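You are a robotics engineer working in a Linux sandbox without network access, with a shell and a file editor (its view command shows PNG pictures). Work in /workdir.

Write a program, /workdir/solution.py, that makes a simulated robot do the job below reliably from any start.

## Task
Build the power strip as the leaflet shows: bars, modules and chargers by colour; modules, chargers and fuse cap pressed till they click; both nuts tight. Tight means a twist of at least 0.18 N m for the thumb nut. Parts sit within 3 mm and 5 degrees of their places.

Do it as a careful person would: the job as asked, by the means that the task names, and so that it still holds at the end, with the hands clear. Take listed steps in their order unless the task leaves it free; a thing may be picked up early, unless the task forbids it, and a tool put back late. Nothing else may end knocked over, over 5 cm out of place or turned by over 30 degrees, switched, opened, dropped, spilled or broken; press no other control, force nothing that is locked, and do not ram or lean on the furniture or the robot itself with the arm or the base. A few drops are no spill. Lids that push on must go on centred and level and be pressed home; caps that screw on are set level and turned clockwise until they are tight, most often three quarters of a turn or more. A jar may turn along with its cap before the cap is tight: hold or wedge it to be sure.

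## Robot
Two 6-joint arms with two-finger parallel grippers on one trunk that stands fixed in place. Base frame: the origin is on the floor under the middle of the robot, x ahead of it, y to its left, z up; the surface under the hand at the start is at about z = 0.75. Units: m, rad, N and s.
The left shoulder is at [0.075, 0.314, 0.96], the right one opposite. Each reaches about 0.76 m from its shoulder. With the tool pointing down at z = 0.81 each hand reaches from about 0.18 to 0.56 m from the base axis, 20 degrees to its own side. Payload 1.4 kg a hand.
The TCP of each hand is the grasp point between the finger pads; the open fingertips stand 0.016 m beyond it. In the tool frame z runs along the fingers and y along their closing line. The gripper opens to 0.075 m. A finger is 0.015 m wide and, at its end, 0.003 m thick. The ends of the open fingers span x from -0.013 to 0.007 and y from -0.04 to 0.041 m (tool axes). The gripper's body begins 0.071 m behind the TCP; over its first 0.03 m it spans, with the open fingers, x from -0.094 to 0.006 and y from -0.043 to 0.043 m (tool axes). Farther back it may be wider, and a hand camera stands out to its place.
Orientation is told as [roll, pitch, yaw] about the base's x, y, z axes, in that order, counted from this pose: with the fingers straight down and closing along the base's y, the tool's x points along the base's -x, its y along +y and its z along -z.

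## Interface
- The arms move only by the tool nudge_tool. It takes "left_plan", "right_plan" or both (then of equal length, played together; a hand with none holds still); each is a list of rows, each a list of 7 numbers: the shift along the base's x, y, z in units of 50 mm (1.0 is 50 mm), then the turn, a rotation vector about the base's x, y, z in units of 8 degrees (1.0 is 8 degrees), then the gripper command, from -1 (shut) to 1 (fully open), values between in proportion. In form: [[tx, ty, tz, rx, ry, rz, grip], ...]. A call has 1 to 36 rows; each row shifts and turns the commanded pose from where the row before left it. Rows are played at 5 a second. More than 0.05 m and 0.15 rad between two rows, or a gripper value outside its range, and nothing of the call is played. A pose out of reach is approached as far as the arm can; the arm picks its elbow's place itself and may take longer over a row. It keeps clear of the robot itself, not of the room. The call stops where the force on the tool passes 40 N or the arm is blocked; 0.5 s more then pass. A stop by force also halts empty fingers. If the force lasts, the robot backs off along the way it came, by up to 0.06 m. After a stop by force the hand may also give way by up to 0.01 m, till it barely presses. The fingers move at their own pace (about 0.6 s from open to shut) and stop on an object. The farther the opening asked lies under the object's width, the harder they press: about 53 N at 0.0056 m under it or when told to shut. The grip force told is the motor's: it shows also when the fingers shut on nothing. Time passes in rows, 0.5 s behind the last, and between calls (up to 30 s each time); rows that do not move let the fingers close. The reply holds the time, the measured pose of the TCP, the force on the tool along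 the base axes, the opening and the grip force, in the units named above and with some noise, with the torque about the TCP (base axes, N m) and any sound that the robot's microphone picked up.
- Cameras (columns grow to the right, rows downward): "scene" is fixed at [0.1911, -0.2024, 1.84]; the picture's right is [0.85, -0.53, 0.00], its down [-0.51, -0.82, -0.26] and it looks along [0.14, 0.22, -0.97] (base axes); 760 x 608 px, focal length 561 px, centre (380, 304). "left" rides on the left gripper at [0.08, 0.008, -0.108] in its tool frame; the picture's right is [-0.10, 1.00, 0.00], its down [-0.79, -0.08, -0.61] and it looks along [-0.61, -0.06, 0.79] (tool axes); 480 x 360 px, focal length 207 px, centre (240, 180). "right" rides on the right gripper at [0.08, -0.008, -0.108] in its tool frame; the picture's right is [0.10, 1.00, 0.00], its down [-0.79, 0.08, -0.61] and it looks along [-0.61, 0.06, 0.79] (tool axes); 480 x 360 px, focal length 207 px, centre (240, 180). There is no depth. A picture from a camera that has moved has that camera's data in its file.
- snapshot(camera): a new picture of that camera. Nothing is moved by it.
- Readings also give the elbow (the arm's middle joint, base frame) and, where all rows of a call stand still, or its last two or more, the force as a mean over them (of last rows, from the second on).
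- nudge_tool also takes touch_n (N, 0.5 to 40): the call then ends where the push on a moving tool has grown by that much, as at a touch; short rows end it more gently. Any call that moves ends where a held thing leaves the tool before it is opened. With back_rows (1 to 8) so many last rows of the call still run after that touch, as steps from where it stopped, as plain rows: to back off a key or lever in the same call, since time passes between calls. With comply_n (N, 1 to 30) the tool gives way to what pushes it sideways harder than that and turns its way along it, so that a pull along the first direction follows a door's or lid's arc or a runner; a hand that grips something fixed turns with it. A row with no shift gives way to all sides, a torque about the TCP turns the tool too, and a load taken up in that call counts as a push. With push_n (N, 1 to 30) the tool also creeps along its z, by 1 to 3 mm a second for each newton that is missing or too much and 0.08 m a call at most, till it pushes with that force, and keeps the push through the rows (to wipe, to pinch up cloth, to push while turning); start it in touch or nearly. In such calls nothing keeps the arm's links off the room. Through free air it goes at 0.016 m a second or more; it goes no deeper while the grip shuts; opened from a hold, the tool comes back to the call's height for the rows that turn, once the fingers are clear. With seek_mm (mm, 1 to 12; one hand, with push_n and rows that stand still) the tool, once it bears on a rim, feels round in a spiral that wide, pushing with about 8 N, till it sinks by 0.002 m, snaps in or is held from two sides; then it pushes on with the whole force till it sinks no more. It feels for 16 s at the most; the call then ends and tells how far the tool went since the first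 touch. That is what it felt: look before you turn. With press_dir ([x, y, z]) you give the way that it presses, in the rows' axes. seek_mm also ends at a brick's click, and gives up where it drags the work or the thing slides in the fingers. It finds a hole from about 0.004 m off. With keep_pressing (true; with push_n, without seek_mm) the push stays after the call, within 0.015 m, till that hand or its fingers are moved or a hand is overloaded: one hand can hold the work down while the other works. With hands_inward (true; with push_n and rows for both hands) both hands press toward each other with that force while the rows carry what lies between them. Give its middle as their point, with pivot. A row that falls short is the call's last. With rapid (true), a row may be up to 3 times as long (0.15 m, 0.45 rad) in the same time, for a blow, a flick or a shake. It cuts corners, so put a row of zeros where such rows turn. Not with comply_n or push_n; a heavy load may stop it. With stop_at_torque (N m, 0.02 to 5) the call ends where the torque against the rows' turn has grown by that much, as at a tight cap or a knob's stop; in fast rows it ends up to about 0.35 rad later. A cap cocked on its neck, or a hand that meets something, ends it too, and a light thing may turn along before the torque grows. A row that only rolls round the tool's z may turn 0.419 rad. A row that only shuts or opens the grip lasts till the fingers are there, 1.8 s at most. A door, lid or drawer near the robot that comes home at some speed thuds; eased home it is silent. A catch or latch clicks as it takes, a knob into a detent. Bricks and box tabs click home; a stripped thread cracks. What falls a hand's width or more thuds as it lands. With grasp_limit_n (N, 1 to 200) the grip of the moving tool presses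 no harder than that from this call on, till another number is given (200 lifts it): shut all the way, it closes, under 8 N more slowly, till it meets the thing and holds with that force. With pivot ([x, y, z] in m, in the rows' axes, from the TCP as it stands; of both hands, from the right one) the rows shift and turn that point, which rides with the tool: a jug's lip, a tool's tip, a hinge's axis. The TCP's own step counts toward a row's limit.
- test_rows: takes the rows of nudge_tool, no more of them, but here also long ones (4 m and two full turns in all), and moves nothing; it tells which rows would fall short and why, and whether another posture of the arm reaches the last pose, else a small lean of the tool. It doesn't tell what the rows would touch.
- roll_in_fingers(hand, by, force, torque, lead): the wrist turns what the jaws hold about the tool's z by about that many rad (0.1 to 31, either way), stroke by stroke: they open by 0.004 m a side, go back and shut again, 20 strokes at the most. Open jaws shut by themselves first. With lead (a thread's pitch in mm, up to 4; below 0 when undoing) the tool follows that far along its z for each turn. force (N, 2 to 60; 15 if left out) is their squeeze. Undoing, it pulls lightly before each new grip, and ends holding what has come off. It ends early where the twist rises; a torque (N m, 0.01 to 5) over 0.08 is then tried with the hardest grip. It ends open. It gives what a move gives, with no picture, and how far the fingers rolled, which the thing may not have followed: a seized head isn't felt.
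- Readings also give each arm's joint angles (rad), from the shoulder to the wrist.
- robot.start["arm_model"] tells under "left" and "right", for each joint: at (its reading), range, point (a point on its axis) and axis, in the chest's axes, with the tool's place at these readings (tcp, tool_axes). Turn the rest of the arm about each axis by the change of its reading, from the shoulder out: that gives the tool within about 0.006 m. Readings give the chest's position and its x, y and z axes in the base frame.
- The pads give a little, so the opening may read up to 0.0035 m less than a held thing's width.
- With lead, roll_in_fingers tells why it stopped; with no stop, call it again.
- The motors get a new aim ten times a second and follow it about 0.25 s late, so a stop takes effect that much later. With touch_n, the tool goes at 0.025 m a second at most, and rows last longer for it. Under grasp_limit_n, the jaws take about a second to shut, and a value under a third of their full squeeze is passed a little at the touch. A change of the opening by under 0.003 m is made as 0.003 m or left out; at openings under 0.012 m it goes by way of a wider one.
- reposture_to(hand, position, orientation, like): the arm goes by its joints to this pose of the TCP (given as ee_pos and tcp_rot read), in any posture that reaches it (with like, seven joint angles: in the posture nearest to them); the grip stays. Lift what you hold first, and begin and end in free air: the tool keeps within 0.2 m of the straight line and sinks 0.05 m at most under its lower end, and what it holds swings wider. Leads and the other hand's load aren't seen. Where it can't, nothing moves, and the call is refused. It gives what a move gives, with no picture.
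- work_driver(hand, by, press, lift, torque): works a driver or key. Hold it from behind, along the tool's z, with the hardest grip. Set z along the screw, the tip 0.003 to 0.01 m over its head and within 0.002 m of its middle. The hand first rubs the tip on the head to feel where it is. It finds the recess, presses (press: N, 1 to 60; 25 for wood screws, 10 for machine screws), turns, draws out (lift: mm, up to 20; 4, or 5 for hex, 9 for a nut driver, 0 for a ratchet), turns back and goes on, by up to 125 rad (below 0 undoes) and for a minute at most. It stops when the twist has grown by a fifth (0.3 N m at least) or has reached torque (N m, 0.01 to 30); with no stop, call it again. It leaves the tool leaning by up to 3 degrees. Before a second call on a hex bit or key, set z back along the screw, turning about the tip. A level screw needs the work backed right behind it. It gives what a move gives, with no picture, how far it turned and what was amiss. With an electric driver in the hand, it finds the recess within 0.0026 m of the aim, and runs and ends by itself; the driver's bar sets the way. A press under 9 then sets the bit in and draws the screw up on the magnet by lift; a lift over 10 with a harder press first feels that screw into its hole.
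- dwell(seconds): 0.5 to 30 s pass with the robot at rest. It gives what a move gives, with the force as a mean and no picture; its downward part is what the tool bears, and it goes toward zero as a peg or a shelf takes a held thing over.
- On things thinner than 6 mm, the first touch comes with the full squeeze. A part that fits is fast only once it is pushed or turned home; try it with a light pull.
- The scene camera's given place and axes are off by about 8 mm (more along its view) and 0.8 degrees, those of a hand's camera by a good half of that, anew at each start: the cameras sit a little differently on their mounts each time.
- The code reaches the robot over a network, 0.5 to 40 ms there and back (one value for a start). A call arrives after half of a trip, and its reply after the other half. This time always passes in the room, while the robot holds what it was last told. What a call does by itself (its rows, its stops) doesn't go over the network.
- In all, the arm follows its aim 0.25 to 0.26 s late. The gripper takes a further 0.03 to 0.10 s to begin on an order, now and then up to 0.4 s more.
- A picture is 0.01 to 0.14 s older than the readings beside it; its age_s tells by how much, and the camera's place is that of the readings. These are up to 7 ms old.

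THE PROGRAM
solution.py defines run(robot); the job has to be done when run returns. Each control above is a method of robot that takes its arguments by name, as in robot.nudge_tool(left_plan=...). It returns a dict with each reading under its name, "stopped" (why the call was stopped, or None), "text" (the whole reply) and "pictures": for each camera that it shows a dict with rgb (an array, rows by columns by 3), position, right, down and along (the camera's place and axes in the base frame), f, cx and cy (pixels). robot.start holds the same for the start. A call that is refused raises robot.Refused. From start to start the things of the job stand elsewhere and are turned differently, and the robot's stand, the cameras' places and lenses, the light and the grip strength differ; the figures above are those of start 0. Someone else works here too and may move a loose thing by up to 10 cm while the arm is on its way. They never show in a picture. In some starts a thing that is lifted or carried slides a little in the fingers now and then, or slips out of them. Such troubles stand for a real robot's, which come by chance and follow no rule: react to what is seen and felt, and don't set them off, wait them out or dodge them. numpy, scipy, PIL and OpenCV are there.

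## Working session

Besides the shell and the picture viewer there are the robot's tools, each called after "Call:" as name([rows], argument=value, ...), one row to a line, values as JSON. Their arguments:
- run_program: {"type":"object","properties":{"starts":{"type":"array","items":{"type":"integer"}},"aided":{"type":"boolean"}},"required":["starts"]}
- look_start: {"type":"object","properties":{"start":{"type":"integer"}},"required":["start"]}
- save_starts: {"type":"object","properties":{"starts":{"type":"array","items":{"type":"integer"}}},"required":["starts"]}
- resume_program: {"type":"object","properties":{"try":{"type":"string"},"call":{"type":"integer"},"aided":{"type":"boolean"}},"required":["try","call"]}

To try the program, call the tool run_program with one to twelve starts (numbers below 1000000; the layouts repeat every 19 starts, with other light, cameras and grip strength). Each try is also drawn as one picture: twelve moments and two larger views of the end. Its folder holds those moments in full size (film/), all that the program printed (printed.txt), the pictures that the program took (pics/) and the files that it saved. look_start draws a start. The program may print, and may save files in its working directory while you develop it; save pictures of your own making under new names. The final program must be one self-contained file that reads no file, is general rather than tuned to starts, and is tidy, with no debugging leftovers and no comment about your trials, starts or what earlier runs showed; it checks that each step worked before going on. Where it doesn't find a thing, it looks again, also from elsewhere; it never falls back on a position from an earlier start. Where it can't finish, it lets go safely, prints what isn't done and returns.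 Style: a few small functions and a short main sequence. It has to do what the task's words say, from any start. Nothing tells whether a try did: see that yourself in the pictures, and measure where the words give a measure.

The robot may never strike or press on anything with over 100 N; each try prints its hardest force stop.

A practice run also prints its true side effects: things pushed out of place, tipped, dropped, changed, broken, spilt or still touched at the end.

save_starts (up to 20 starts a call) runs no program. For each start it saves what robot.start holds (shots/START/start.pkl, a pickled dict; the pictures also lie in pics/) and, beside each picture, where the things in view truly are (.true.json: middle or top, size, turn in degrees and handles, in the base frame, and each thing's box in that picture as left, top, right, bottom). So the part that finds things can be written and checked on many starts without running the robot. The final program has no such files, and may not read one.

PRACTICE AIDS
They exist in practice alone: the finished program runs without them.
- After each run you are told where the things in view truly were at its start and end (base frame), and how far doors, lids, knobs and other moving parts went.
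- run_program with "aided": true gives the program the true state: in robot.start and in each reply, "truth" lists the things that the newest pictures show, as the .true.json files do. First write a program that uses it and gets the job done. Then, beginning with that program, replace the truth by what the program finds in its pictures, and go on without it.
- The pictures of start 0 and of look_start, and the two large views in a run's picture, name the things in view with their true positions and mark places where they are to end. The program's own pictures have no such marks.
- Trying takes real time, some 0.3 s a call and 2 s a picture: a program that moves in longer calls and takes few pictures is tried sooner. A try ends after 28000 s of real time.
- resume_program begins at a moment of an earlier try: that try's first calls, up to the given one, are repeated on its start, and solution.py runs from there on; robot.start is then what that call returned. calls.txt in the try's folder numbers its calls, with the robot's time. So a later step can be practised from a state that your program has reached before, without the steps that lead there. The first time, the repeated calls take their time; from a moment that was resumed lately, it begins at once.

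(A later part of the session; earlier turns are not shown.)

```bash
cd /workdir && cat src/a_geo.py src/b_shape.py src/c_parts.py src/d_view.py
```

```text
import time  #D
from contextlib import contextmanager
from functools import lru_cache
from itertools import product, repeat

import cv2
import numpy as np
from scipy import fft
from scipy.spatial import ConvexHull
from scipy.spatial.transform import Rotation

MM, DEG = 1e-3, np.pi / 180
TABLE = 0.75
X, Y, Z = np.eye(3)


# ---------------------------------------------------------------- poses

def turn(vector):
    return cv2.Rodrigues(np.array(vector, float))[0]


def turn_vector(matrix):
    return Rotation.from_matrix(matrix).as_rotvec()


def pose(place=(0, 0, 0), axes=np.eye(3)):
    T = np.eye(4)
    T[:3, :3], T[:3, 3] = axes, place
    return T


def turned(axis, degrees):
    return pose(axes=turn(axis * degrees * DEG))


def shifted(x=0.0, y=0.0, z=0.0):
    """A shift given in millimetres."""
    return pose(np.array([x, y, z]) * MM)


def inv(T):
    return pose(-T[:3, :3].T @ T[:3, 3], T[:3, :3].T)


def apply(T, points):
    return points @ T[:3, :3].T + T[:3, 3]


def moved(T, step):
    """T shifted by step[:3] and turned about its own origin by step[3:], along the parent's axes."""
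    return pose(T[:3, 3] + step[:3], turn(step[3:]) @ T[:3, :3] if len(step) > 3 else T[:3, :3])


def many_moved(T, steps):
    poses = np.tile(T, (len(steps), 1, 1))
    poses[:, :3, 3] += steps[:, :3]
    poses[:, :3, :3] = Rotation.from_rotvec(steps[:, 3:]).as_matrix() @ T[:3, :3]
    return poses


def gap(T, origin):
    """The step that moves origin to T."""
    return np.r_[T[:3, 3] - origin[:3, 3], turn_vector(T[:3, :3] @ origin[:3, :3].T)]


def size(v):
    return np.linalg.norm(v, axis=-1)


def unit(v):
    return v / np.maximum(size(v), 1e-12)[..., None]


def heading(v):
    return np.arctan2(v[1], v[0]) / DEG


def cross_matrix(v):
    return np.array([[0, -v[2], v[1]], [v[2], 0, -v[0]], [-v[1], v[0], 0]])


def carried(origin, place):
    """How a step of a frame at origin moves a frame at place that rides on it."""
    matrix = np.eye(6)
    matrix[:3, 3:] = cross_matrix(origin[:3, 3] - place[:3, 3])
    return matrix


def both(axes):
    return np.kron(np.eye(2), axes)


def doubt(mm, degrees):
    """Standard deviations of a pose."""
    return np.r_[np.ones(3) * mm * MM, np.ones(3) * degrees * DEG]


# ---------------------------------------------------------------- shapes

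class Shape:
    """Convex solids, each (corners in mm, colour, edge radius), with sample points on their edges."""

    def __init__(self, solids, spacing=2.0):
        self.solids = [corners * MM for corners, _, _ in solids]
        self.corners, self.body = np.vstack(self.solids), max(self.solids, key=lambda solid: np.ptp(solid, axis=0).prod())
        self.colours = np.array([COLOURS[colour] for _, colour, _ in solids])
        self.matt = np.array([colour not in ("chrome", "brass", "hole") for _, colour, _ in solids])
        planes, rows, self.first, offset = [], [], [], 0
        for index, (corners, _, radius) in enumerate(solids):
            hull = ConvexHull(corners * MM)
            printed = np.ptp(corners, axis=0).min() < 0.15
            self.first.append(sum(map(len, planes)))
            planes.append(np.unique(hull.equations.round(7), axis=0))
            for a, b in {(a, b) for a, near in enumerate(hull.neighbors) for b in near if a < b}:
                na, nb = hull.equations[a, :3], hull.equations[b, :3]
                i, j = np.intersect1d(hull.simplices[a], hull.simplices[b])
                if na @ nb > 0.9999 or (printed and i < len(corners) / 2):
                    continue
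                count = int(max(1, round(size(corners[i] - corners[j]) / spacing)))
                rows += [[offset + i, offset + j, (k + 0.5) / count, index, radius * MM, *na, *nb] for k in range(count)]
            offset += len(corners)
        self.planes = np.vstack(planes).astype(np.float32)
        rows = np.array(rows)
        self.ends, self.part = rows[:, :2].astype(int), rows[:, 2:3]
        start, end = self.corners[self.ends.T]
        self.points, self.tangents = start + (end - start) * self.part, unit(end - start)
        self.owner, self.radius = rows[:, 3].astype(int), rows[:, 4:5]
        self.faces, self.lines = rows[:, 5:].reshape(-1, 2, 3), self.ends @ [len(self.corners), 1]
        self.low, self.high = self.corners.min(0), self.corners.max(0)

    def cast(self, T, rays):
        """Depth and solid first met by each camera ray, with the shape at T in the camera's frame."""
        normals = self.planes[:, :3] @ T[:3, :3].T.astype(np.float32)
        height = (normals @ T[:3, 3] - self.planes[:, 3]).astype(np.float32)
        slope = normals @ rays.T.astype(np.float32) + np.float32(1e-12)
        depth = height[:, None] / slope
        enter = np.maximum.reduceat(np.where(slope < 0, depth, 0), self.first)
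        leave = np.minimum.reduceat(np.where(slope > 0, depth, 9), self.first)
        enter[(enter >= leave) | (enter <= 0)] = 9
        return enter.min(0), enter.argmin(0)


def prism(outline, z0, z1, colour, at=(0, 0), radius=0.0):
    outline = np.array(outline, float) + at
    return np.vstack([np.c_[outline, np.full(len(outline), z)] for z in (z0, z1)]), colour, radius


def oblong(length, width, corner=0.0):
    signs = np.array([[1, 1], [-1, 1], [-1, -1], [1, -1]])
    angles = np.linspace(0, 90, 4) * DEG if corner else [0]
    return [s * [length / 2 - corner, width / 2 - corner] + corner * np.array([np.cos(a + k * np.pi / 2), np.sin(a + k * np.pi / 2)])
            for k, s in enumerate(signs) for a in angles]


def disc(diameter, sides=16):
    angles = np.arange(sides) * 2 * np.pi / sides
    return np.c_[np.cos(angles), np.sin(angles)] * diameter / 2


def decal(outline, z, colour, at=(0, 0)):
    return prism(outline, z, z + 0.1, colour, at)


COLOURS = {
    "slate": (0.43, 0.44, 0.45), "black": (0.24, 0.24, 0.25), "hole": (0.05, 0.05, 0.05), "grey": (0.60, 0.61, 0.63),
    "silver": (0.95, 0.96, 0.97), "white": (1.05, 1.05, 1.05), "brown": (0.50, 0.33, 0.23), "green": (0.28, 0.60, 0.35),
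    "blue": (0.26, 0.43, 0.79), "red": (0.86, 0.29, 0.26), "tan": (0.66, 0.46, 0.29), "brass": (0.64, 0.53, 0.26),
    "orange": (1.06, 0.62, 0.30), "yellow": (0.91, 0.73, 0.22), "chrome": (0.7, 0.7, 0.7), "paper": (0.8, 0.8, 0.76)}
BARS = {"brown": -19, "green": 0, "blue": 19}
BAYS = {"black": -125, "grey": -75, "white": -25, "red": 25, "blue": 75, "green": 125}
CHARGERS = ("white", "red", "blue")
ENDS = (-1, 1)
STUD, STUD_TOP = 172, 69


def chassis_solids():
    solids = [prism(oblong(390, 74), 2, 8, "slate")]
    for end in ENDS:
        solids += [prism(oblong(43.5, 57.5), 8, 28, "black", (end * 168.2, 0)),
                   prism(disc(5.1, 12), 28, STUD_TOP, "chrome", (end * STUD, 0))]
    for colour, y in BARS.items():
        solids.append(decal(oblong(200, 6.2), 8, colour, (0, y)))
        solids += [prism(oblong(12, 3), 8, 19, colour, (end * 135.3, y + side * 3.8)) for end in ENDS for side in ENDS]
    return solids


def bar_solids(colour):
    return [prism(oblong(289, 3), -9, 9, "brass", radius=1), prism(oblong(220, 3.2), -5.4, 5.4, colour)]


def deck_solids():
    solids = [prism(oblong(380, 56, 4), 0, 5, "tan")]
    for end in ENDS:
        solids += [decal(disc(6.2, 12), 5, "hole", (end * STUD, 0)), prism(oblong(299, 2), 5, 9, "tan", (0, end * 23.5)),
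                   prism(oblong(2, 45), 5, 9, "tan", (end * 148.5, 0))]
    solids += [prism(oblong(5, 45), 5, 9, "tan", (x, 0)) for x in range(-100, 101, 50)]
    return solids + [decal(oblong(42.5, 42.5), 5, colour, (x, 0)) for colour, x in BAYS.items()]


def module_solids(colour):
    labels = [decal(oblong(15, 4.4), 28, "grey", (0, 16.1 * end)) for end in ENDS]
    tops = {"black": [prism(disc(13.6), 28, 32, "black"), decal(disc(7.4, 12), 32, "hole"), *labels],
            "grey": [prism(oblong(15.6, 23.7), 28, 30.5, "red")],
            "green": [decal(oblong(4.6, 12.4), 28, "hole", (8 * end, 0)) for end in ENDS]}
    slots = [decal(oblong(7, 2.4), 28, "hole", (0, 6.35 * end)) for end in ENDS]
    body = [prism(oblong(44, 44), 0, 8, colour, radius=0.5), prism(oblong(40, 40, 3), 8, 28, colour, radius=0.5)]
    return body + tops.get(colour, slots)


def plate_solids():
    solids = [prism(oblong(8.7, 41.3), 0, 4, "silver", (x, 0)) for x in range(-100, 101, 50)]
    for end in ENDS:
        outline = [p for p in oblong(380, 58, 4) if p[0] * end > 0] + [(end * 145.65, side * 29) for side in ENDS]
        solids += [prism(outline, 0, 4, "silver"), decal(disc(6.2, 12), 4, "slate", (end * STUD, 0)),
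                   prism(oblong(291.3, 8.35), 0, 4, "silver", (0, end * 24.825))]
    return solids


def nut_solids():
    return [prism(disc(28.8, 8), 3.3, 17, "black"), decal(disc(6.2, 12), 17, "hole"), prism(disc(8, 12), 0, 3.3, "brass")]


def charger_solids(colour):
    blades = [prism(oblong(6.3, 1.5), -16, 0, "chrome", (0, 6.35 * end)) for end in ENDS]
    return [prism(oblong(22, 33, 4), 0, 44, colour, radius=1.5), decal(oblong(5, 12.5), 44, "hole"), *blades]


def holder_solids(length, width, height, holes):
    tabs = [prism(oblong(12, 14), 0, 2, "grey", (end * (length / 2 + 6), 0)) for end in ENDS]
    return [prism(oblong(length, width, 4), 0, height, "grey"), *tabs] + [decal(disc(17), height, "black", (x, 0)) for x in holes]


def finger_solids(side):
    rings = [[(x, side * y, z) for x in xy[:2] for y in xy[2:]] for z, *xy in FINGER_LEVELS]
    return [(np.array(a + b), "black", 0) for a, b in zip(rings, rings[1:])]


# Levels of a finger: z, then x of its far and near edge, then y of its inner and outer face.
FINGER_LEVELS = np.array([(-69, -72, 5, 4, 25.3), (-51.3, -65, 6.9, 3.3, 23.8), (-12.1, -29, 6.5, 0.9, 7.6), (15, -4.2, 6.3, 0.2, 2.7)])
SHAPES = {name: Shape(solids) for name, solids in {
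    "chassis": chassis_solids(), "deck": deck_solids(), "face plate": plate_solids(),
    **{colour + " bar": bar_solids(colour) for colour in BARS},
    **{colour + " module": module_solids(colour) for colour in BAYS},
    **{colour + " charger": charger_solids(colour) for colour in CHARGERS},
    "end block": [prism(oblong(34, 56, 4), 0, 20, "orange", radius=0.7), decal(disc(6.2, 12), 20, "hole")],
    "thumb nut": nut_solids(),
    "fuse": [prism(disc(6, 12), 6, 26, "paper"), prism(disc(6.3, 12), 0, 6, "chrome"), prism(disc(6.3, 12), 26, 32, "chrome")],
    "fuse cap": [prism(disc(20.3, 24), 0, 24, "yellow", radius=0.5)],
    "leaflet": [prism(oblong(200 - x, 428), 1.73 * x, 1.73 * x + 26, "paper", (100 + x / 2, 0)) for x in range(0, 170, 15)],
    "leaflet foot": [prism(oblong(3, 428), 0, 3, "grey", (x, 0)) for x in (-4, 4)],
    "fuse holder": holder_solids(30, 26, 12, []), "charger holder": holder_solids(174, 40, 20, [-58, 0, 58])}.items()}
FINGERS = {side: Shape(finger_solids(side)) for side in ENDS}
PALM = Shape([prism(oblong(100, 90), -125, -66, "black", (-44, 0))])
FINGER_OUTLINE = np.array([(-44.8, 2.1, -29.1), (-16.7, 0.2, 1.2), (-4.2, 0.2, 15.05), (6.05, 0.33, 15), (6.3, 2.73, 14.95),
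                           (6.5, 7.63, -12.2), (6.9, 23.75, -51.4), (4.1, 25.3, -66.5)]) * MM


# ---------------------------------------------------------------- pictures

OPPONENT = np.array([[0.33, 0.33, 0.33], [0.7, -0.7, 0], [0.4, 0.4, -0.8]], np.float32)


class View:
    """One picture, in brightness and two colour channels, scaled so that the table is white."""

    def __init__(self, picture, arm=None, postures=None):
        self.arm, self.postures, self.free = arm, postures, None
        self.focal, self.centre = picture["f"], np.array([picture["cx"], picture["cy"]]) - 0.5
        rgb = np.asarray(picture["rgb"], np.float32)
        self.extent = np.array(rgb.shape[1::-1])
        few = rgb[::4, ::4].reshape(-1, 3)
        grey = few[np.ptp(few, axis=1) <= 0.3 * few.max(1) + 5]
        low, high = np.percentile(grey.sum(1), [70, 92])
        white = grey[(grey.sum(1) >= low) & (grey.sum(1) <= high)].mean(0)
        self.image = rgb / np.maximum(white, 40) @ OPPONENT.T

    def pixels(self, points):
        return self.centre + self.focal * points[..., :2] / np.maximum(points[..., 2:], 1e-3)

    def rays(self, pixels):
        return np.c_[(pixels - self.centre) / self.focal, np.ones(len(pixels))]

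    def inside(self, pixels, margin=3):
        return ((pixels >= margin) & (pixels <= self.extent - 1 - margin)).all(-1)

    @lru_cache(16)
    def slopes(self, blur):
        smooth = cv2.GaussianBlur(self.image, (0, 0), blur)
        return [cv2.Scharr(smooth, -1, k, 1 - k, scale=np.hypot(blur, 1.1) * 2.5 / 32) for k in (1, 0)]

    def change(self, pixels, across, blur):
        """Change of colour over an edge at these pixels (samples x places x 2), along each sample's normal."""
        pixels = np.ascontiguousarray(pixels, np.float32)
        return sum(cv2.remap(slope, pixels, None, cv2.INTER_LINEAR) * across[:, k, None, None].astype(np.float32)
                   for k, slope in enumerate(self.slopes(blur)))


def first_hit(view, scene, pixels):
    """Depth and colour that the scene, a list of (shape, pose in the camera's frame), shows at the pixels."""
    depth, colour = np.full(len(pixels), 9.0), np.ones((len(pixels), 3))
    for shape, T in scene:
        corners = apply(T, shape.corners)
        box = view.pixels(corners)
        near = np.flatnonzero(((pixels >= box.min(0)) & (pixels <= box.max(0))).all(1))
        if len(near) and corners[:, 2].max() > 0:
            hit, solid = shape.cast(T, view.rays(pixels[near]))
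            closer = hit < depth[near]
            depth[near[closer]], colour[near[closer]] = hit[closer], shape.colours[solid[closer]]
    return depth, colour


def visible_edges(view, shape, T, others=(), most=500):
    """The edge points of a shape at T that nothing hides from the view."""
    points, faces = apply(T, shape.points), shape.faces @ T[:3, :3].T
    facing = np.einsum("nfk,nk->nf", faces, points) < 0
    rim, outward = facing[:, 0] != facing[:, 1], unit(faces.sum(1))
    sharp = (faces[:, 0] * faces[:, 1]).sum(1) < 0.8
    keep = np.flatnonzero((rim | (sharp & facing.all(1))) & (points[:, 2] > 0.02) & view.inside(view.pixels(points)))
    keep = keep[np.argsort(np.random.default_rng(0).random(len(keep)) * points[keep, 2] ** 2)[:3 * most]]
    points, outward, radius = points[keep], outward[keep], shape.radius[keep] * sharp[keep, None]
    side = unit(np.cross(points, shape.tangents[keep] @ T[:3, :3].T))
    side *= np.where((side * outward).sum(1) < 0, -1, 1)[:, None]
    across = unit(side[:, :2])
    probes = view.pixels(points) + np.array([-1.3, -0.25, 0.25, 1.3])[:, None, None] * across
    depth, colour = first_hit(view, [(shape, T), *others], probes.reshape(-1, 2))
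    depth, colour = depth.reshape(4, -1) - points[:, 2], colour.reshape(4, -1, 3)
    slack = np.where(sharp[keep], 1.5, 6) * points[:, 2] / view.focal
    contrast = (colour[2] + colour[3] - colour[0] - colour[1]) / 2 @ OPPONENT.T
    bend = np.abs(depth[0] - depth[1] - depth[2] + depth[3]) + np.abs(depth[1] - depth[2] - (depth[0] - depth[3]) / 5.2)
    own = (colour[1] == shape.colours[shape.owner[keep]]).all(1)
    good = own & (depth[1:3].min(0) > -slack) & (depth.min(0) > -6 * slack) & ((size(contrast) > 0.05) | (bend > 0.4 * slack))
    contrast[(colour[1:3] == COLOURS["chrome"]).all(2).any(0)] = 0
    contrast[(colour[1:3] == COLOURS["brass"]).all(2).any(0), 0] = 0
    points += radius * (np.where(rim[keep, None], side, outward) - 1.41 * outward)
    good = np.flatnonzero(good)[:most]
    return Edges(view, apply(inv(T), points[good]), across[good], contrast[good], keep[good])


class Edges:
    """Edge points of one thing, their normals in a view, and the change of colour expected over each."""

    def __init__(self, view, points, across, contrast, index=None):
        self.view, self.points, self.across, self.plain, self.index = view, points, across, size(contrast) < 0.16, index
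        self.gain = np.ones(contrast.shape, np.float32)
        self.gain[:, 0] = np.where(size(contrast[:, 1:]) > 0.14, np.minimum(2 * np.abs(contrast[:, 0]), 0.5), 1)
        self.contrast = np.float32(contrast * self.gain)
        self.weight = np.where(self.plain, 0.4, 1.0)

    def strength(self, pixels, blur):
        """How like its expected edge each point's surroundings are at these pixels; 1 is a clear edge."""
        change = self.view.change(pixels, self.across, blur) * self.gain[:, None]
        along = np.einsum("nkc,nc->nk", change, unit(self.contrast))
        astray = np.sqrt(np.maximum(np.einsum("nkc,nkc->nk", change, change) - along ** 2, 0))
        coloured = (along - 0.6 * astray) / (0.03 + 0.25 * size(self.contrast)[:, None])
        return np.where(self.plain[:, None], np.abs(change[..., 0]) / 0.09, np.maximum(coloured, 0))

    def scores(self, poses, blur):
        """Share of the edges that the picture bears out, for each of many poses."""
        points = np.einsum("kij,nj->nki", poses[:, :3, :3], self.points, optimize=True) + poses[:, :3, 3]
        return self.weight @ np.tanh(0.6 * self.strength(self.view.pixels(points), blur)) / max(self.weight.sum(), 1e-9)

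    def offsets(self, T, reach):
        """Pixels from each point to the nearest fitting edge, its weight, and how a step of T changes them."""
        points = apply(T, self.points)
        steps = np.arange(-reach - 0.5, reach + 0.6, 0.5)
        s = self.strength(self.view.pixels(points)[:, None] + steps[:, None] * self.across[:, None], 0.7)
        peak = (s[:, 1:-1] >= s[:, :-2]) & (s[:, 1:-1] > s[:, 2:]) & (s[:, 1:-1] > 0.45)
        merit = peak * np.tanh(0.6 * s[:, 1:-1]) * np.exp(-0.8 * (steps[1:-1] / reach) ** 2)
        row, best = np.arange(len(s)), merit.argmax(1) + 1
        before, top, after = s[row, best - 1], s[row, best], s[row, best + 1]
        offset = steps[best] + 0.25 * np.clip((after - before) / np.maximum(2 * top - before - after, 1e-6), -1, 1)
        pull = np.c_[self.across, -(self.across * points[:, :2]).sum(1) / points[:, 2]] * self.view.focal / points[:, 2:]
        slope = np.c_[pull, np.cross(points - T[:3, 3], pull)]
        return offset, self.weight * (merit.max(1) > 0) * np.minimum(top, 1), slope


def best_guess(view, shape, T, spread, others):
    """The best-fitting of many poses drawn around T with this covariance, narrowed down round by round."""
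    random, root = np.random.default_rng(1), np.linalg.cholesky(spread + 1e-14 * np.eye(6))
    mean, shrunk, best = np.zeros(6), np.eye(6), T
    for _ in range(7):
        edges = visible_edges(view, shape, best, others, 160)
        if len(edges.points) < 10:
            break
        draws = mean + np.vstack([np.zeros(6), random.normal(size=(700, 6))]) @ shrunk.T
        poses = many_moved(T, draws @ root.T)
        scatter = np.median([size(view.pixels(poses[:, :3, :3] @ p + poses[:, :3, 3]).std(0)) for p in edges.points[:9]])
        scores = edges.scores(poses, float(np.clip(np.round(scatter / 3), 1, 4))) - 0.002 * size(draws) ** 2
        order = np.argsort(-scores)[:30]
        mean, best = draws[order[0]], poses[order[0]]
        if scatter < 2.5:
            break
        shrunk = np.linalg.cholesky(np.cov(draws[order].T) + 0.05 * shrunk @ shrunk.T)
    return best


def colour_votes(view, shape, T, others):
    """For pixels that should show a shape: the brightness expected there, and whether the colour is like its own."""
    inner = shape.body.min(0) + np.ptp(shape.body, axis=0) * np.random.default_rng(3).uniform(0.15, 0.85, (200, 3))
    pixels = view.pixels(apply(T, inner))
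    pixels = pixels[view.inside(pixels)].round()
    depth, solid = shape.cast(T, view.rays(pixels))
    shown = (depth < first_hit(view, others, pixels)[0]) & shape.matt[solid]
    seen, wanted = view.image[tuple(pixels[shown].astype(int).T[::-1])], shape.colours[solid[shown]] @ OPPONENT.T
    tint, hue = seen[:, 1:] / (seen[:, :1] + 0.05), wanted[:, 1:] / (wanted[:, :1] + 0.05)
    nearest = hue * np.clip((tint * hue).sum(1) / (size(hue) ** 2 + 1e-6), 0.35, 1.8)[:, None]
    light = seen[:, 0] / wanted[:, 0]
    return np.c_[wanted[:, 0], (size(tint - nearest) < 0.13 + 0.12 * size(nearest)) & (light > 0.25) & (light < 2.2)]


def colour_fit(votes):
    """From 0.3 to 1: how well the worst of a shape's main colours is borne out."""
    groups = [votes[votes[:, 0] == light, 1] for light in np.unique(votes[:, 0])]
    return min([1.0] + [0.3 + 1.2 * group.mean() for group in groups if len(group) > max(15, len(votes) / 4)])


def weigh(lines, weight, slope, offset):
    """Least-squares sums for edge points, where each straight line may show a quarter of a pixel off as a whole."""
    rows, members = np.c_[slope, offset], (np.unique(lines)[:, None] == lines) * weight
    sums = members @ rows
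    total = rows.T @ (rows * weight[:, None]) - sums.T @ (sums / (members.sum(1, keepdims=True) + 16))
    return total[:6, :6], total[:6, 6]


def fit_shape(view, shape, expected, spread, others):
    """Fits a shape to a view. Gives its pose, the share of edges found, and the evidence as (information, pull)."""
    T, prior = best_guess(view, shape, expected, spread, others), np.linalg.inv(spread + 1e-14 * np.eye(6))
    for reaches in ((3, 2.5), (2, 1.5, 1.5)):
        edges = visible_edges(view, shape, T, others)
        if len(edges.points) < 10:
            return T, 0.0, None
        for reach in reaches:
            offset, weight, slope = edges.offsets(T, reach)
            share = edges.weight @ ((weight > 0) & (np.abs(offset) < 0.9)) / edges.weight.sum()
            information, pull = weigh(shape.lines[edges.index], 4 * weight / (1 + (3 * offset / reach) ** 2), slope, offset)
            pull += information @ gap(T, expected)
            T = moved(expected, np.linalg.solve(information + prior, pull))
    return T, share, (information, pull)
```

```bash
cd /workdir && cat src/e_arm.py src/f_world.py src/g_motion.py src/dbg.py
```

```text
# ---------------------------------------------------------------- arms

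DOWN = pose(axes=np.diag([-1.0, 1.0, -1.0]))
UPPER_ARM, FOREARM, ELBOW_BEND, WRIST = 0.264, np.hypot(0.245, 0.06), np.arctan2(0.06, 0.245), 0.074
WRIST_TO_TOOL = np.array([0.044, 0, 0.1663])
JOINT_LOW, JOINT_HIGH = np.array([[-2.0, -1.0, 0.45, -1.535, -1.535, -2.059], [2.0, 2.059, 2.75, 1.535, 1.535, 2.059]])
FRICTION, STIFFNESS = np.array([0.13, 0.35, 0.3, 0.25, 0.25, 0.27]) * DEG, np.array([80, 80, 80, 10, 10, 10])
OPEN = 0.075


def forward(side, q):
    """Tool pose for the joint angles, which all count about the base's positive axes when the tool hangs down."""
    elbow, pitch = q[1] + q[2] - ELBOW_BEND, q[1] + q[2] + q[3] - np.pi
    out = 0.02 + UPPER_ARM * np.sin(q[1]) + FOREARM * np.sin(elbow) - WRIST * np.sin(pitch)
    up = UPPER_ARM * np.cos(q[1]) + FOREARM * np.cos(elbow) - WRIST * np.cos(pitch)
    axes = turn(Z * q[0]) @ turn(Y * pitch) @ turn(X * q[4]) @ turn(Z * q[5]) @ DOWN[:3, :3]
    return pose(axes @ WRIST_TO_TOOL + [0.06 + out * np.cos(q[0]), 0.3 * side + out * np.sin(q[0]), 0.96 + up], axes)


def backward(side, T):
    """Joint angles for one or many tool poses; beyond its reach the arm comes out stretched."""
    wrist = T[..., :3, 3] - T[..., :3, :3] @ WRIST_TO_TOOL - [0.06, 0.3 * side, 0.96]
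    heading = np.arctan2(wrist[..., 1], wrist[..., 0])
    cos, sin, axes = np.cos(heading)[..., None], np.sin(heading)[..., None], T[..., :3, :3] @ DOWN[:3, :3]
    ahead, left = cos * axes[..., 0, :] + sin * axes[..., 1, :], cos * axes[..., 1, :] - sin * axes[..., 0, :]
    pitch = np.arctan2(ahead[..., 2], axes[..., 2, 2])
    out, up = size(wrist[..., :2]) - 0.02 + WRIST * np.sin(pitch), wrist[..., 2] + WRIST * np.cos(pitch)
    bend = np.arccos(np.clip((out ** 2 + up ** 2 - UPPER_ARM ** 2 - FOREARM ** 2) / (2 * UPPER_ARM * FOREARM), -1, 0.996))
    shoulder = np.arctan2(out, up) - np.arctan2(FOREARM * np.sin(bend), UPPER_ARM + FOREARM * np.cos(bend))
    return np.stack([heading, shoulder, bend + ELBOW_BEND, pitch - shoulder - bend - ELBOW_BEND + np.pi,
                     np.arcsin(np.clip(-left[..., 2], -1, 1)), np.arctan2(left[..., 0], left[..., 1])], -1)


def joint_room(q):
    return np.minimum(q - JOINT_LOW, JOINT_HIGH - q).min(-1)


def hand_pose(place, yaw=0.0, pitch=0.0, roll=0.0):
    """Fingers down, then pitched so that they point away from the camera's side, then turned; in degrees."""
    return pose(place) @ turned(Z, yaw) @ turned(X, roll) @ turned(Y, -pitch) @ DOWN


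class Arm:
    """An arm's readings, and its estimated errors: of its base, joint zeros, sag, play and tool, and a passing rest."""
    ERRORS = np.r_[doubt((3, 5, 6), 0.6), np.array([0.6, 0.8, 0.8, 3.5, 1.5, 1.8, 0.5, 0.5, 0.5, 0.05]) * DEG,
                   doubt((0.7, 0.7, 2), 0.3), doubt(0.9, 0.2)]

    def __init__(self, name, start):
        self.name, self.side = name, 1 if name == "left" else -1
        self.error, self.play, self.q, self.slot = np.zeros(len(self.ERRORS)), 0.0, np.zeros(6), None
        self.read(start)
        picture = start["pictures"][name]
        axes = Rotation.from_matrix(np.c_[picture["right"], picture["down"], picture["along"]]).as_matrix()
        self.mount = inv(self.reading) @ pose(picture["position"], axes)
        self.aim, self.trim, self.opening, self.held, self.held_width = self.reading, np.zeros(6), OPEN, None, 0.0

    def read(self, reply):
        axes = Rotation.from_euler("xyz", reply[self.name + "_tcp_rot"]).as_matrix()
        self.reading = pose(reply[self.name + "_ee_pos"], axes) @ DOWN
        q = backward(self.side, self.reading)
        self.play, self.q = np.clip(self.play + (q[0] - self.q[0]) / (0.15 * DEG), -1, 1), q
        self.width = reply[self.name + "_gripper_width"]
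        self.force = np.array(reply.get(self.name + "_mean force", reply[self.name + "_ft_force"]))
        self.twist = reply[self.name + "_ft_torque"][2]

    def bent(self, q, e):
        """How far the joints truly stand from their readings."""
        q1, q2, q3, q4 = np.moveaxis(q[..., 1:5], -1, 0)
        return e[6:12] + np.stack(np.broadcast_arrays(-(0.12 * DEG + e[15]) * self.play, DEG + e[12] * (np.sin(q1) - 0.7), 0,
                                                      (0.7 * DEG + e[13]) * np.sin(q1 + q2 + q3), -(0.9 * DEG + e[14]) * np.sin(q4), 0), -1)

    def base(self, e):
        foot = pose([0.06, 0.3 * self.side, 0.92])
        return moved(foot, np.r_[0, 0, 0, e[3:6] - Y * 1.2 * DEG]) @ inv(foot)

    def shift(self, q, e, sense):
        """The shift that offsets most of the wrist's error; it fades as the elbow straightens."""
        full = e[:3] + X * 0.21 * e[9]
        out = full[0] * np.cos(q[..., 0]) + full[1] * np.sin(q[..., 0])
        most = 0.017 * (q[..., 2] - ELBOW_BEND - sense * np.sign(out) * 4 * DEG)
        return full * np.clip(most / (np.abs(out) + 1e-9), 0, 1)[..., None]

    def where(self, q=None, error=None):
        """Where the tool truly is at these joint readings."""
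        q, e = self.q if q is None else q, self.error if error is None else error
        T = self.base(e) @ forward(self.side, q + self.bent(q, e)) @ moved(np.eye(4), e[16:22])
        return moved(T, e[22:] + np.r_[self.shift(q, e, 1), 0, 0, 0])

    def joints_for(self, poses):
        """The joint readings at which the tool truly has this pose, or each of these."""
        e, poses = self.error, np.array(poses)
        poses[..., :3, 3] -= e[22:25]
        poses[..., :3, :3] = turn(-e[25:]) @ poses[..., :3, :3]
        poses = inv(self.base(e)) @ poses @ inv(moved(np.eye(4), e[16:22]))
        poses[..., :3, 3] -= self.shift(backward(self.side, poses), e, -1)
        q = backward(self.side, poses)
        return q - self.bent(q - self.bent(q, e), e)

    def strain(self, wrench):
        """How far the soft joints must be aimed ahead for the tool to exert this force and torque."""
        return np.array([gap(forward(self.side, self.q + 1e-5 * e), forward(self.side, self.q)) for e in np.eye(6)]) / 1e-5 @ wrench / STIFFNESS

    def slopes(self, count):
        slopes, here = np.zeros((6, count)), self.where()
        nudged = np.array([self.where(error=self.error + 1e-5 * e) for e in np.eye(len(self.error))])
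        spins = nudged[:, :3, :3] @ here[:3, :3].T
        slopes[:, self.slot] = np.c_[nudged[:, :3, 3] - here[:3, 3], spins[:, [2, 0, 1], [1, 2, 0]]].T / 1e-5
        return slopes

    def absorb(self, step):
        self.error = self.error + step

    def hand(self):
        """The gripper's shapes in the tool's frame."""
        return [(PALM, np.eye(4))] + [(FINGERS[side], pose(Y * side * self.width / 2)) for side in ENDS]


def finger_edges(view, width, mount):
    counts = (size(np.diff(FINGER_OUTLINE, axis=0)) / MM).astype(int) + 2
    pairs = list(zip(FINGER_OUTLINE, FINGER_OUTLINE[1:], counts))
    points = np.vstack([a + (b - a) * (np.arange(n)[:, None] + 0.5) / n for a, b, n in pairs]) + Y * width / 2
    tangents = np.vstack([np.tile(b - a, (n, 1)) for a, b, n in pairs])
    points, tangents = np.vstack([points, points * [1, -1, 1]]), np.vstack([-tangents, tangents * [1, -1, 1]])
    across = unit(np.cross(apply(inv(mount), points), tangents @ mount[:3, :3])[:, :2])
    return Edges(view, points, across, np.tile([0.5, 0, 0], (len(points), 1)))


def fit_mount(shots, told):
    """The camera's true place on the hand, from pictures of the fingers at several openings, and how well it fits."""
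    spread = doubt(6, 0.5)
    draws = np.random.default_rng(2).normal(size=(4000, 6)) * doubt(6, 0.01)
    poses = np.linalg.inv(many_moved(told, draws))
    mount = inv(poses[np.argmax(sum(finger_edges(view, width, told).scores(poses, 3.0) for view, width in shots))])
    for reach in (6, 5, 4, 3, 2, 2, 1.5, 1.5):
        found = [finger_edges(view, width, mount).offsets(inv(mount), reach) for view, width in shots]
        offset, weight, slope = map(np.concatenate, zip(*found))
        slope = -slope @ both(mount[:3, :3].T) @ carried(mount, np.eye(4))
        weight = 3 * weight / (1 + (3 * offset / reach) ** 2)
        mount = moved(mount, np.linalg.solve(slope.T @ (slope * weight[:, None]) + np.diag(spread ** -2),
                                             slope.T @ (weight * offset) + gap(told, mount) / spread ** 2))
    return mount, np.mean((weight > 0) & (np.abs(offset) < 0.8))


# ---------------------------------------------------------------- what is known

class Part:
    """A thing, with its pose on its parent: the table (None), the chassis or an arm."""

    def __init__(self, name):
        self.name, self.kind, self.shape = name, name.split()[-1], SHAPES[name]
        self.parent, self.local, self.slot, self.measured_in = None, np.eye(4), None, None
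        self.long, self.home, self.failed = self.shape.high[0] > 0.06, None, []
        self.proof = 0.35 if name.startswith("white") else 0.5

    def where(self):
        return self.parent.where() @ self.local if self.parent else self.local

    def slopes(self, count):
        above = self.parent.where() if self.parent else np.eye(4)
        slopes = carried(above, self.where()) @ self.parent.slopes(count) if self.parent else np.zeros((6, count))
        slopes[:, self.slot] = both(above[:3, :3])
        return slopes

    def absorb(self, step):
        self.local = moved(self.local, step)


class World:
    """A Kalman filter over the errors of both arms and the poses of all parts."""

    def __init__(self, start):
        self.cov, self.parts = np.zeros((0, 0)), []
        self.arms = [self.enrol(Arm(name, start), Arm.ERRORS) for name in ("left", "right")]

    def enrol(self, item, spread):
        item.slot = len(self.cov) + np.arange(len(spread))
        self.cov = np.pad(self.cov, (0, len(spread)))
        self.cov[item.slot, item.slot] = spread ** 2
        return item

    def add(self, name):
        return self.enrol(Part(name), np.zeros(6))

    def loosen(self, item, spread, keep=1.0):
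        """Makes a part's pose, or an arm's passing error, less certain."""
        slot = item.slot[-6:]
        self.cov[slot] *= keep
        self.cov[:, slot] *= keep
        self.cov[slot, slot] += spread ** 2

    def put(self, part, parent, local, spread):
        self.forget(part)
        self.parts.append(part)
        part.parent, part.local = parent, local
        self.loosen(part, spread, keep=0)

    def forget(self, part):
        self.parts = [other for other in self.parts if other is not part]

    def relative(self, part, frame, offset=np.eye(4)):
        """A part's pose seen from a frame (an arm, a part or the table), and its slopes over the filter's state."""
        origin, T, slopes = frame.where() if frame else np.eye(4), part.where(), part.slopes(len(self.cov))
        if frame:
            slopes = slopes - carried(origin, T) @ frame.slopes(len(self.cov))
        return inv(origin @ offset) @ T, both((origin @ offset)[:3, :3].T) @ slopes

    def attach(self, part, parent, spread):
        change = np.eye(len(self.cov))
        part.local, change[part.slot] = self.relative(part, parent)
        part.parent, part.measured_in, self.cov = parent, None, change @ self.cov @ change.T
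        self.loosen(part, spread)

    def correct(self, slopes, information, pull):
        gain = self.cov @ slopes.T @ np.linalg.inv(np.eye(6) + information @ slopes @ self.cov @ slopes.T)
        self.cov = self.cov - gain @ information @ slopes @ self.cov
        self.cov = (self.cov + self.cov.T) / 2
        for item in self.arms + self.parts:
            item.absorb((gain @ pull)[item.slot])

    def expect(self, part, local, spread):
        """Takes in that a part must lie near this pose on its parent."""
        self.correct(np.eye(len(self.cov))[part.slot], np.diag(spread ** -2), gap(local, part.local) / spread ** 2)

    def read(self, reply):
        for arm in self.arms:
            before, force = arm.reading, arm.force
            arm.read(reply)
            way = size(gap(arm.reading, before) * [1, 1, 1, 0.2, 0.2, 0.2]) + abs(arm.force[2] - force[2]) * MM
            keep = np.exp(-way / 0.08)
            arm.error[-6:] *= keep
            self.loosen(arm, Arm.ERRORS[-6:] * np.sqrt(1 - keep ** 2 + min(way / (5 * MM), 0.3)), keep)

    def saved(self):
        return self.cov.copy(), [arm.error.copy() for arm in self.arms], [(p, p.parent, p.local) for p in self.parts]

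    def restore(self, saved):
        self.cov, self.parts = saved[0].copy(), [part for part, _, _ in saved[2]]
        for arm, error in zip(self.arms, saved[1]):
            arm.error = error.copy()
        for part, parent, local in saved[2]:
            part.parent, part.local = parent, local

    def postures(self):
        return [(arm.reading, arm.q, arm.play, arm.width) for arm in self.arms]

    def recall(self, postures):
        """Sets the arms as they stood at another moment, to use a picture from then."""
        for arm, posture in zip(self.arms, postures):
            arm.reading, arm.q, arm.play, arm.width = posture
            arm.error[-6:] = 0
            self.loosen(arm, Arm.ERRORS[-6:], keep=0)

    @contextmanager
    def looking_back(self):
        now = self.postures()
        yield
        self.recall(now)

    def hint(self, arm, part, T, spread):
        """Takes in that a part shows near T as reckoned by this arm."""
        local, slopes = self.relative(part, arm)
        self.correct(slopes, np.diag(spread ** -2), gap(inv(arm.where()) @ T, local) / spread ** 2)

    def scene(self, camera, without=None):
        """All shapes with their poses in a camera's frame."""
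        hands = [(shape, arm.where() @ T) for arm in self.arms for shape, T in arm.hand()]
        return [(shape, inv(camera) @ T) for shape, T in hands + [(p.shape, p.where()) for p in self.parts if p is not without]]

    def see(self, arm, view, part, slips=()):
        """Updates a part from a picture and gives the share of its edges found; None where it is out of sight.

        Slips are further doubts about its pose, taken on only where they fit the picture clearly better."""
        T, slopes = self.relative(part, arm, arm.mount)
        others = self.scene(arm.where() @ arm.mount, part)
        edges = visible_edges(view, part.shape, T, others)
        if len(edges.points) < min(len(part.shape.points) / 30, 60):
            return None
        spread, own = slopes @ self.cov @ slopes.T, slopes[:, part.slot]
        floor = np.diag(doubt(0.12, 0.04) ** 2) + np.outer(*[np.r_[unit(T[:3, 3]), 0, 0, 0] * 0.03 * MM / size(part.shape.high)] * 2)
        _, share, evidence = fit_shape(view, part.shape, T, spread + floor, others)
        taken = np.zeros(6)
        for slip in slips:
            if share < 0.85:
                _, other, found = fit_shape(view, part.shape, T, spread + floor + own * slip ** 2 @ own.T, others)
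                if other > share + 0.08:
                    share, evidence, taken = other, found, slip
        if share >= part.proof and (part.measured_in is not arm or taken.any()):
            part.measured_in = arm if part.parent is arm else part.measured_in
            self.loosen(part, taken)
            soften = np.linalg.inv(np.eye(6) + evidence[0] @ floor)
            self.correct(slopes, soften @ evidence[0], soften @ evidence[1])
        note("see", arm.name, part.name, len(edges.points), round(share, 2), taken.any(), gap(self.relative(part, arm, arm.mount)[0], T))  #D
        return share


# ---------------------------------------------------------------- moving

class Trouble(Exception):
    """A step did not work."""


def lerp(start, end, stride, swing=6 * DEG):
    """Poses along the straight way, without its start."""
    step = gap(end, start)
    count = int(max(1, np.ceil(size(step[:3]) / stride), np.ceil(size(step[3:]) / swing)))
    return [moved(start, step * (k + 1) / count) for k in range(count)]


class Rig:
    """The robot together with what is known of its surroundings."""

    def __init__(self, robot):
        self.robot, self.world = robot, World(robot.start)
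        self.arms, self.heard, self.chassis, self.spots = self.world.arms, "", self.world.add("chassis"), []

    def play(self, arm, aims, rest=1, **options):
        """Sends the arm's aim through these poses, then rests for some rows. Gives why it stopped early, if it did."""
        grip = float(np.clip(2 * arm.opening / OPEN - 1, -1, 1))
        steps = [gap(b, a) / doubt(50, 8) for a, b in zip([arm.aim] + aims, aims)] + [np.zeros(6)] * rest
        rows = [[*map(float, step.round(5)), grip] for step in steps]
        for first in range(0, len(rows), 36):
            reply = self.robot.nudge_tool(**{arm.name + "_plan": rows[first:first + 36]}, **options)
            self.world.read(reply)
            self.heard += reply["text"]
            short = reply["stopped"] or "out of reach" in reply["text"]
            if short:
                break
        arm.aim, arm.trim = (arm.reading, np.zeros(6)) if short else (([arm.aim] + aims)[-1], arm.trim)
        played(arm, rows, options, reply)  #D
        return reply["stopped"]

    def follow(self, arm, joints, rest=1, press=0.0, twist=0.0, learn=0.5, **stop):
        """Moves through these joint angles, aiming ahead by what friction takes, a downward push (N) and a clockwise twist (N m).

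        Tells whether it ended early at a stop that was asked for."""
        aims, way, strain = [arm.aim], 0, arm.strain(np.r_[-press * Z, -twist * Z])
        for before, q in zip([arm.q, *joints], joints):
            way = np.clip(way + (q - before) / (0.5 * FRICTION), -1, 1)
            aims += lerp(aims[-1], moved(forward(arm.side, q + way * FRICTION + strain), arm.trim), 0.012 if press else 0.049, 0.149)
        stopped = self.play(arm, aims[1:], rest, **stop)
        if stopped and not stop:
            raise Trouble("the arm was stopped")
        arm.trim = np.clip(arm.trim + learn * gap(forward(arm.side, joints[-1]), arm.reading), -doubt(20, 5), doubt(20, 5))
        return bool(stopped)

    def line(self, arm, T, stride=0.012, **options):
        self.follow(arm, arm.joints_for(lerp(arm.where(), T, stride)), **options)

    def reach(self, arm, T, tolerance=0.8 * MM):
        """Moves straight to a pose, and corrects what is left."""
        for allowed in tolerance * np.array([1, 1, 1, 1.3, 1.7, 2.5]):
            if size(gap(T, arm.where()) * [1, 1, 0.5, 0.05, 0.05, 0.05]) < allowed:
                return
            self.line(arm, T)
            note("  miss", gap(arm.where(), T))  #D
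        raise Trouble("the hand cannot get there")

    def swing(self, arm, T, rest=1):
        """Moves by the joints."""
        goal = arm.joints_for(T)
        count = int(np.abs((goal - arm.q) * [2, 2, 2, 1.3, 1.3, 1]).max() / 0.12) + 1
        self.follow(arm, np.linspace(arm.q, goal, count + 1)[1:], rest)

    def grip(self, arm, opening, squeeze=200):
        arm.opening = opening
        self.play(arm, [], 2, grasp_limit_n=squeeze)

    def view(self, arm):
        picture = self.robot.snapshot(camera=arm.name)["pictures"][arm.name]
        shot(self, arm, picture)  #D
        return View(picture, arm, self.world.postures())


import pickle, copy
_LOG = []
_TW = []
_SHOTS = []
np.set_printoptions(precision=1, suppress=True, linewidth=200)
def note(*a):
    if not _LOG: _LOG.append(open('log.txt', 'w'))
    a = [(x / doubt(1, 1)) if isinstance(x, np.ndarray) and x.shape == (6,) else round(float(x), 4) if isinstance(x, (float, np.floating)) else x for x in a]
    print(*a, file=_LOG[0], flush=True)
_CALLS = [0]
_TRUTH = {}
class Spy:
    def __init__(s, r): s.r = r; s.start = r.start; s.Refused = r.Refused
    def __getattr__(s, n):
        def f(**k):
            _CALLS[0] += 1
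            r = getattr(s.r, n)(**k)
            if 'truth' in r: _TRUTH['t'] = r['truth']
            return r
        return f
def played(arm, rows, options, reply):
    extra = [l for l in reply['text'].split('\n') if not l.startswith(('left_', 'right_', 'chest', 'clock', 'left joints', 'right joints'))]
    note('#%d' % _CALLS[0], reply['clock'], arm.name[0], len(rows), options or '', 'at', arm.where()[:3, 3] * 1e3, 'lag', gap(arm.aim, arm.reading)[:3] * 1e3, 'F', arm.force, 'w', arm.width * 1e3, *(['T', arm.twist, 'lagz', gap(arm.aim, arm.reading)[5] / DEG] if _TW else []), *extra)
def shot(rig, arm, picture):
    w = rig.world
    _SHOTS.append(dict(call=_CALLS[0], arm=arm.name, pic={**picture, 'rgb': cv2.imencode('.png', picture['rgb'])[1]}, truth=_TRUTH.get('t'), cov=w.cov.astype(np.float64),
        arms=[{k: copy.copy(v) if k != 'held' else (w.parts.index(v) if v else None) for k, v in a.__dict__.items()} for a in w.arms],
        parts=[dict(name=p.name, local=p.local.copy(), slot=p.slot, parent=None if p.parent is None else (w.arms + w.parts).index(p.parent)) for p in w.parts]))
    note('#%d' % _CALLS[0], 'shot', len(_SHOTS) - 1, arm.name)
    with open('shots.pkl', 'ab') as f: pickle.dump(_SHOTS[-1], f)
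    _SHOTS[-1] = None


import io, base64
class _P(pickle.Pickler):
    def persistent_id(s, o):
        if isinstance(o, type) and globals().get(o.__name__) is o and o.__module__ == World.__module__: return ('g', o.__name__)
        if isinstance(o, Shape): return ('s', [k for k, v in SHAPES.items() if v is o][0])
        if isinstance(o, Spy): return ('r', 0)
def keep(name, *state):
    with open('state_%d_%s.pkl' % (_CALLS[0], name.replace(' ', '_')), 'wb') as f: _P(f).dump((_CALLS[0], state))
    note('KEEP', _CALLS[0], name)
def revive(robot, data):
    class U(pickle.Unpickler):
        def persistent_load(s, p): return globals()[p[1]] if p[0] == 'g' else SHAPES[p[1]] if p[0] == 's' else robot
    _CALLS[0], state = U(io.BytesIO(data)).load()
    return state
_NM = {'strip chassis': 'chassis', 'module deck': 'deck', 'fuse module': 'black module', 'lamp module': 'grey module', 'usb module': 'green module', 'cartridge fuse': 'fuse'}
def _nm(n): return _NM.get(n, n.replace(' bus', '').replace(' socket', '').replace(' test', ''))
def told(part):
    c = apply(part.where(), (part.shape.low + part.shape.high) / 2)
    m = sorted([t for t in _TRUTH.get('t') or [] if _nm(t['name']) == part.name], key=lambda t: size(c - t['centre']))
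    note('  TRUE', part.name, 'est', c * 1e3, round(heading(part.where()[:3, 0]), 1), 'true', {k: v for k, v in m[0].items() if k not in ('name', 'box')} if m else None)
```

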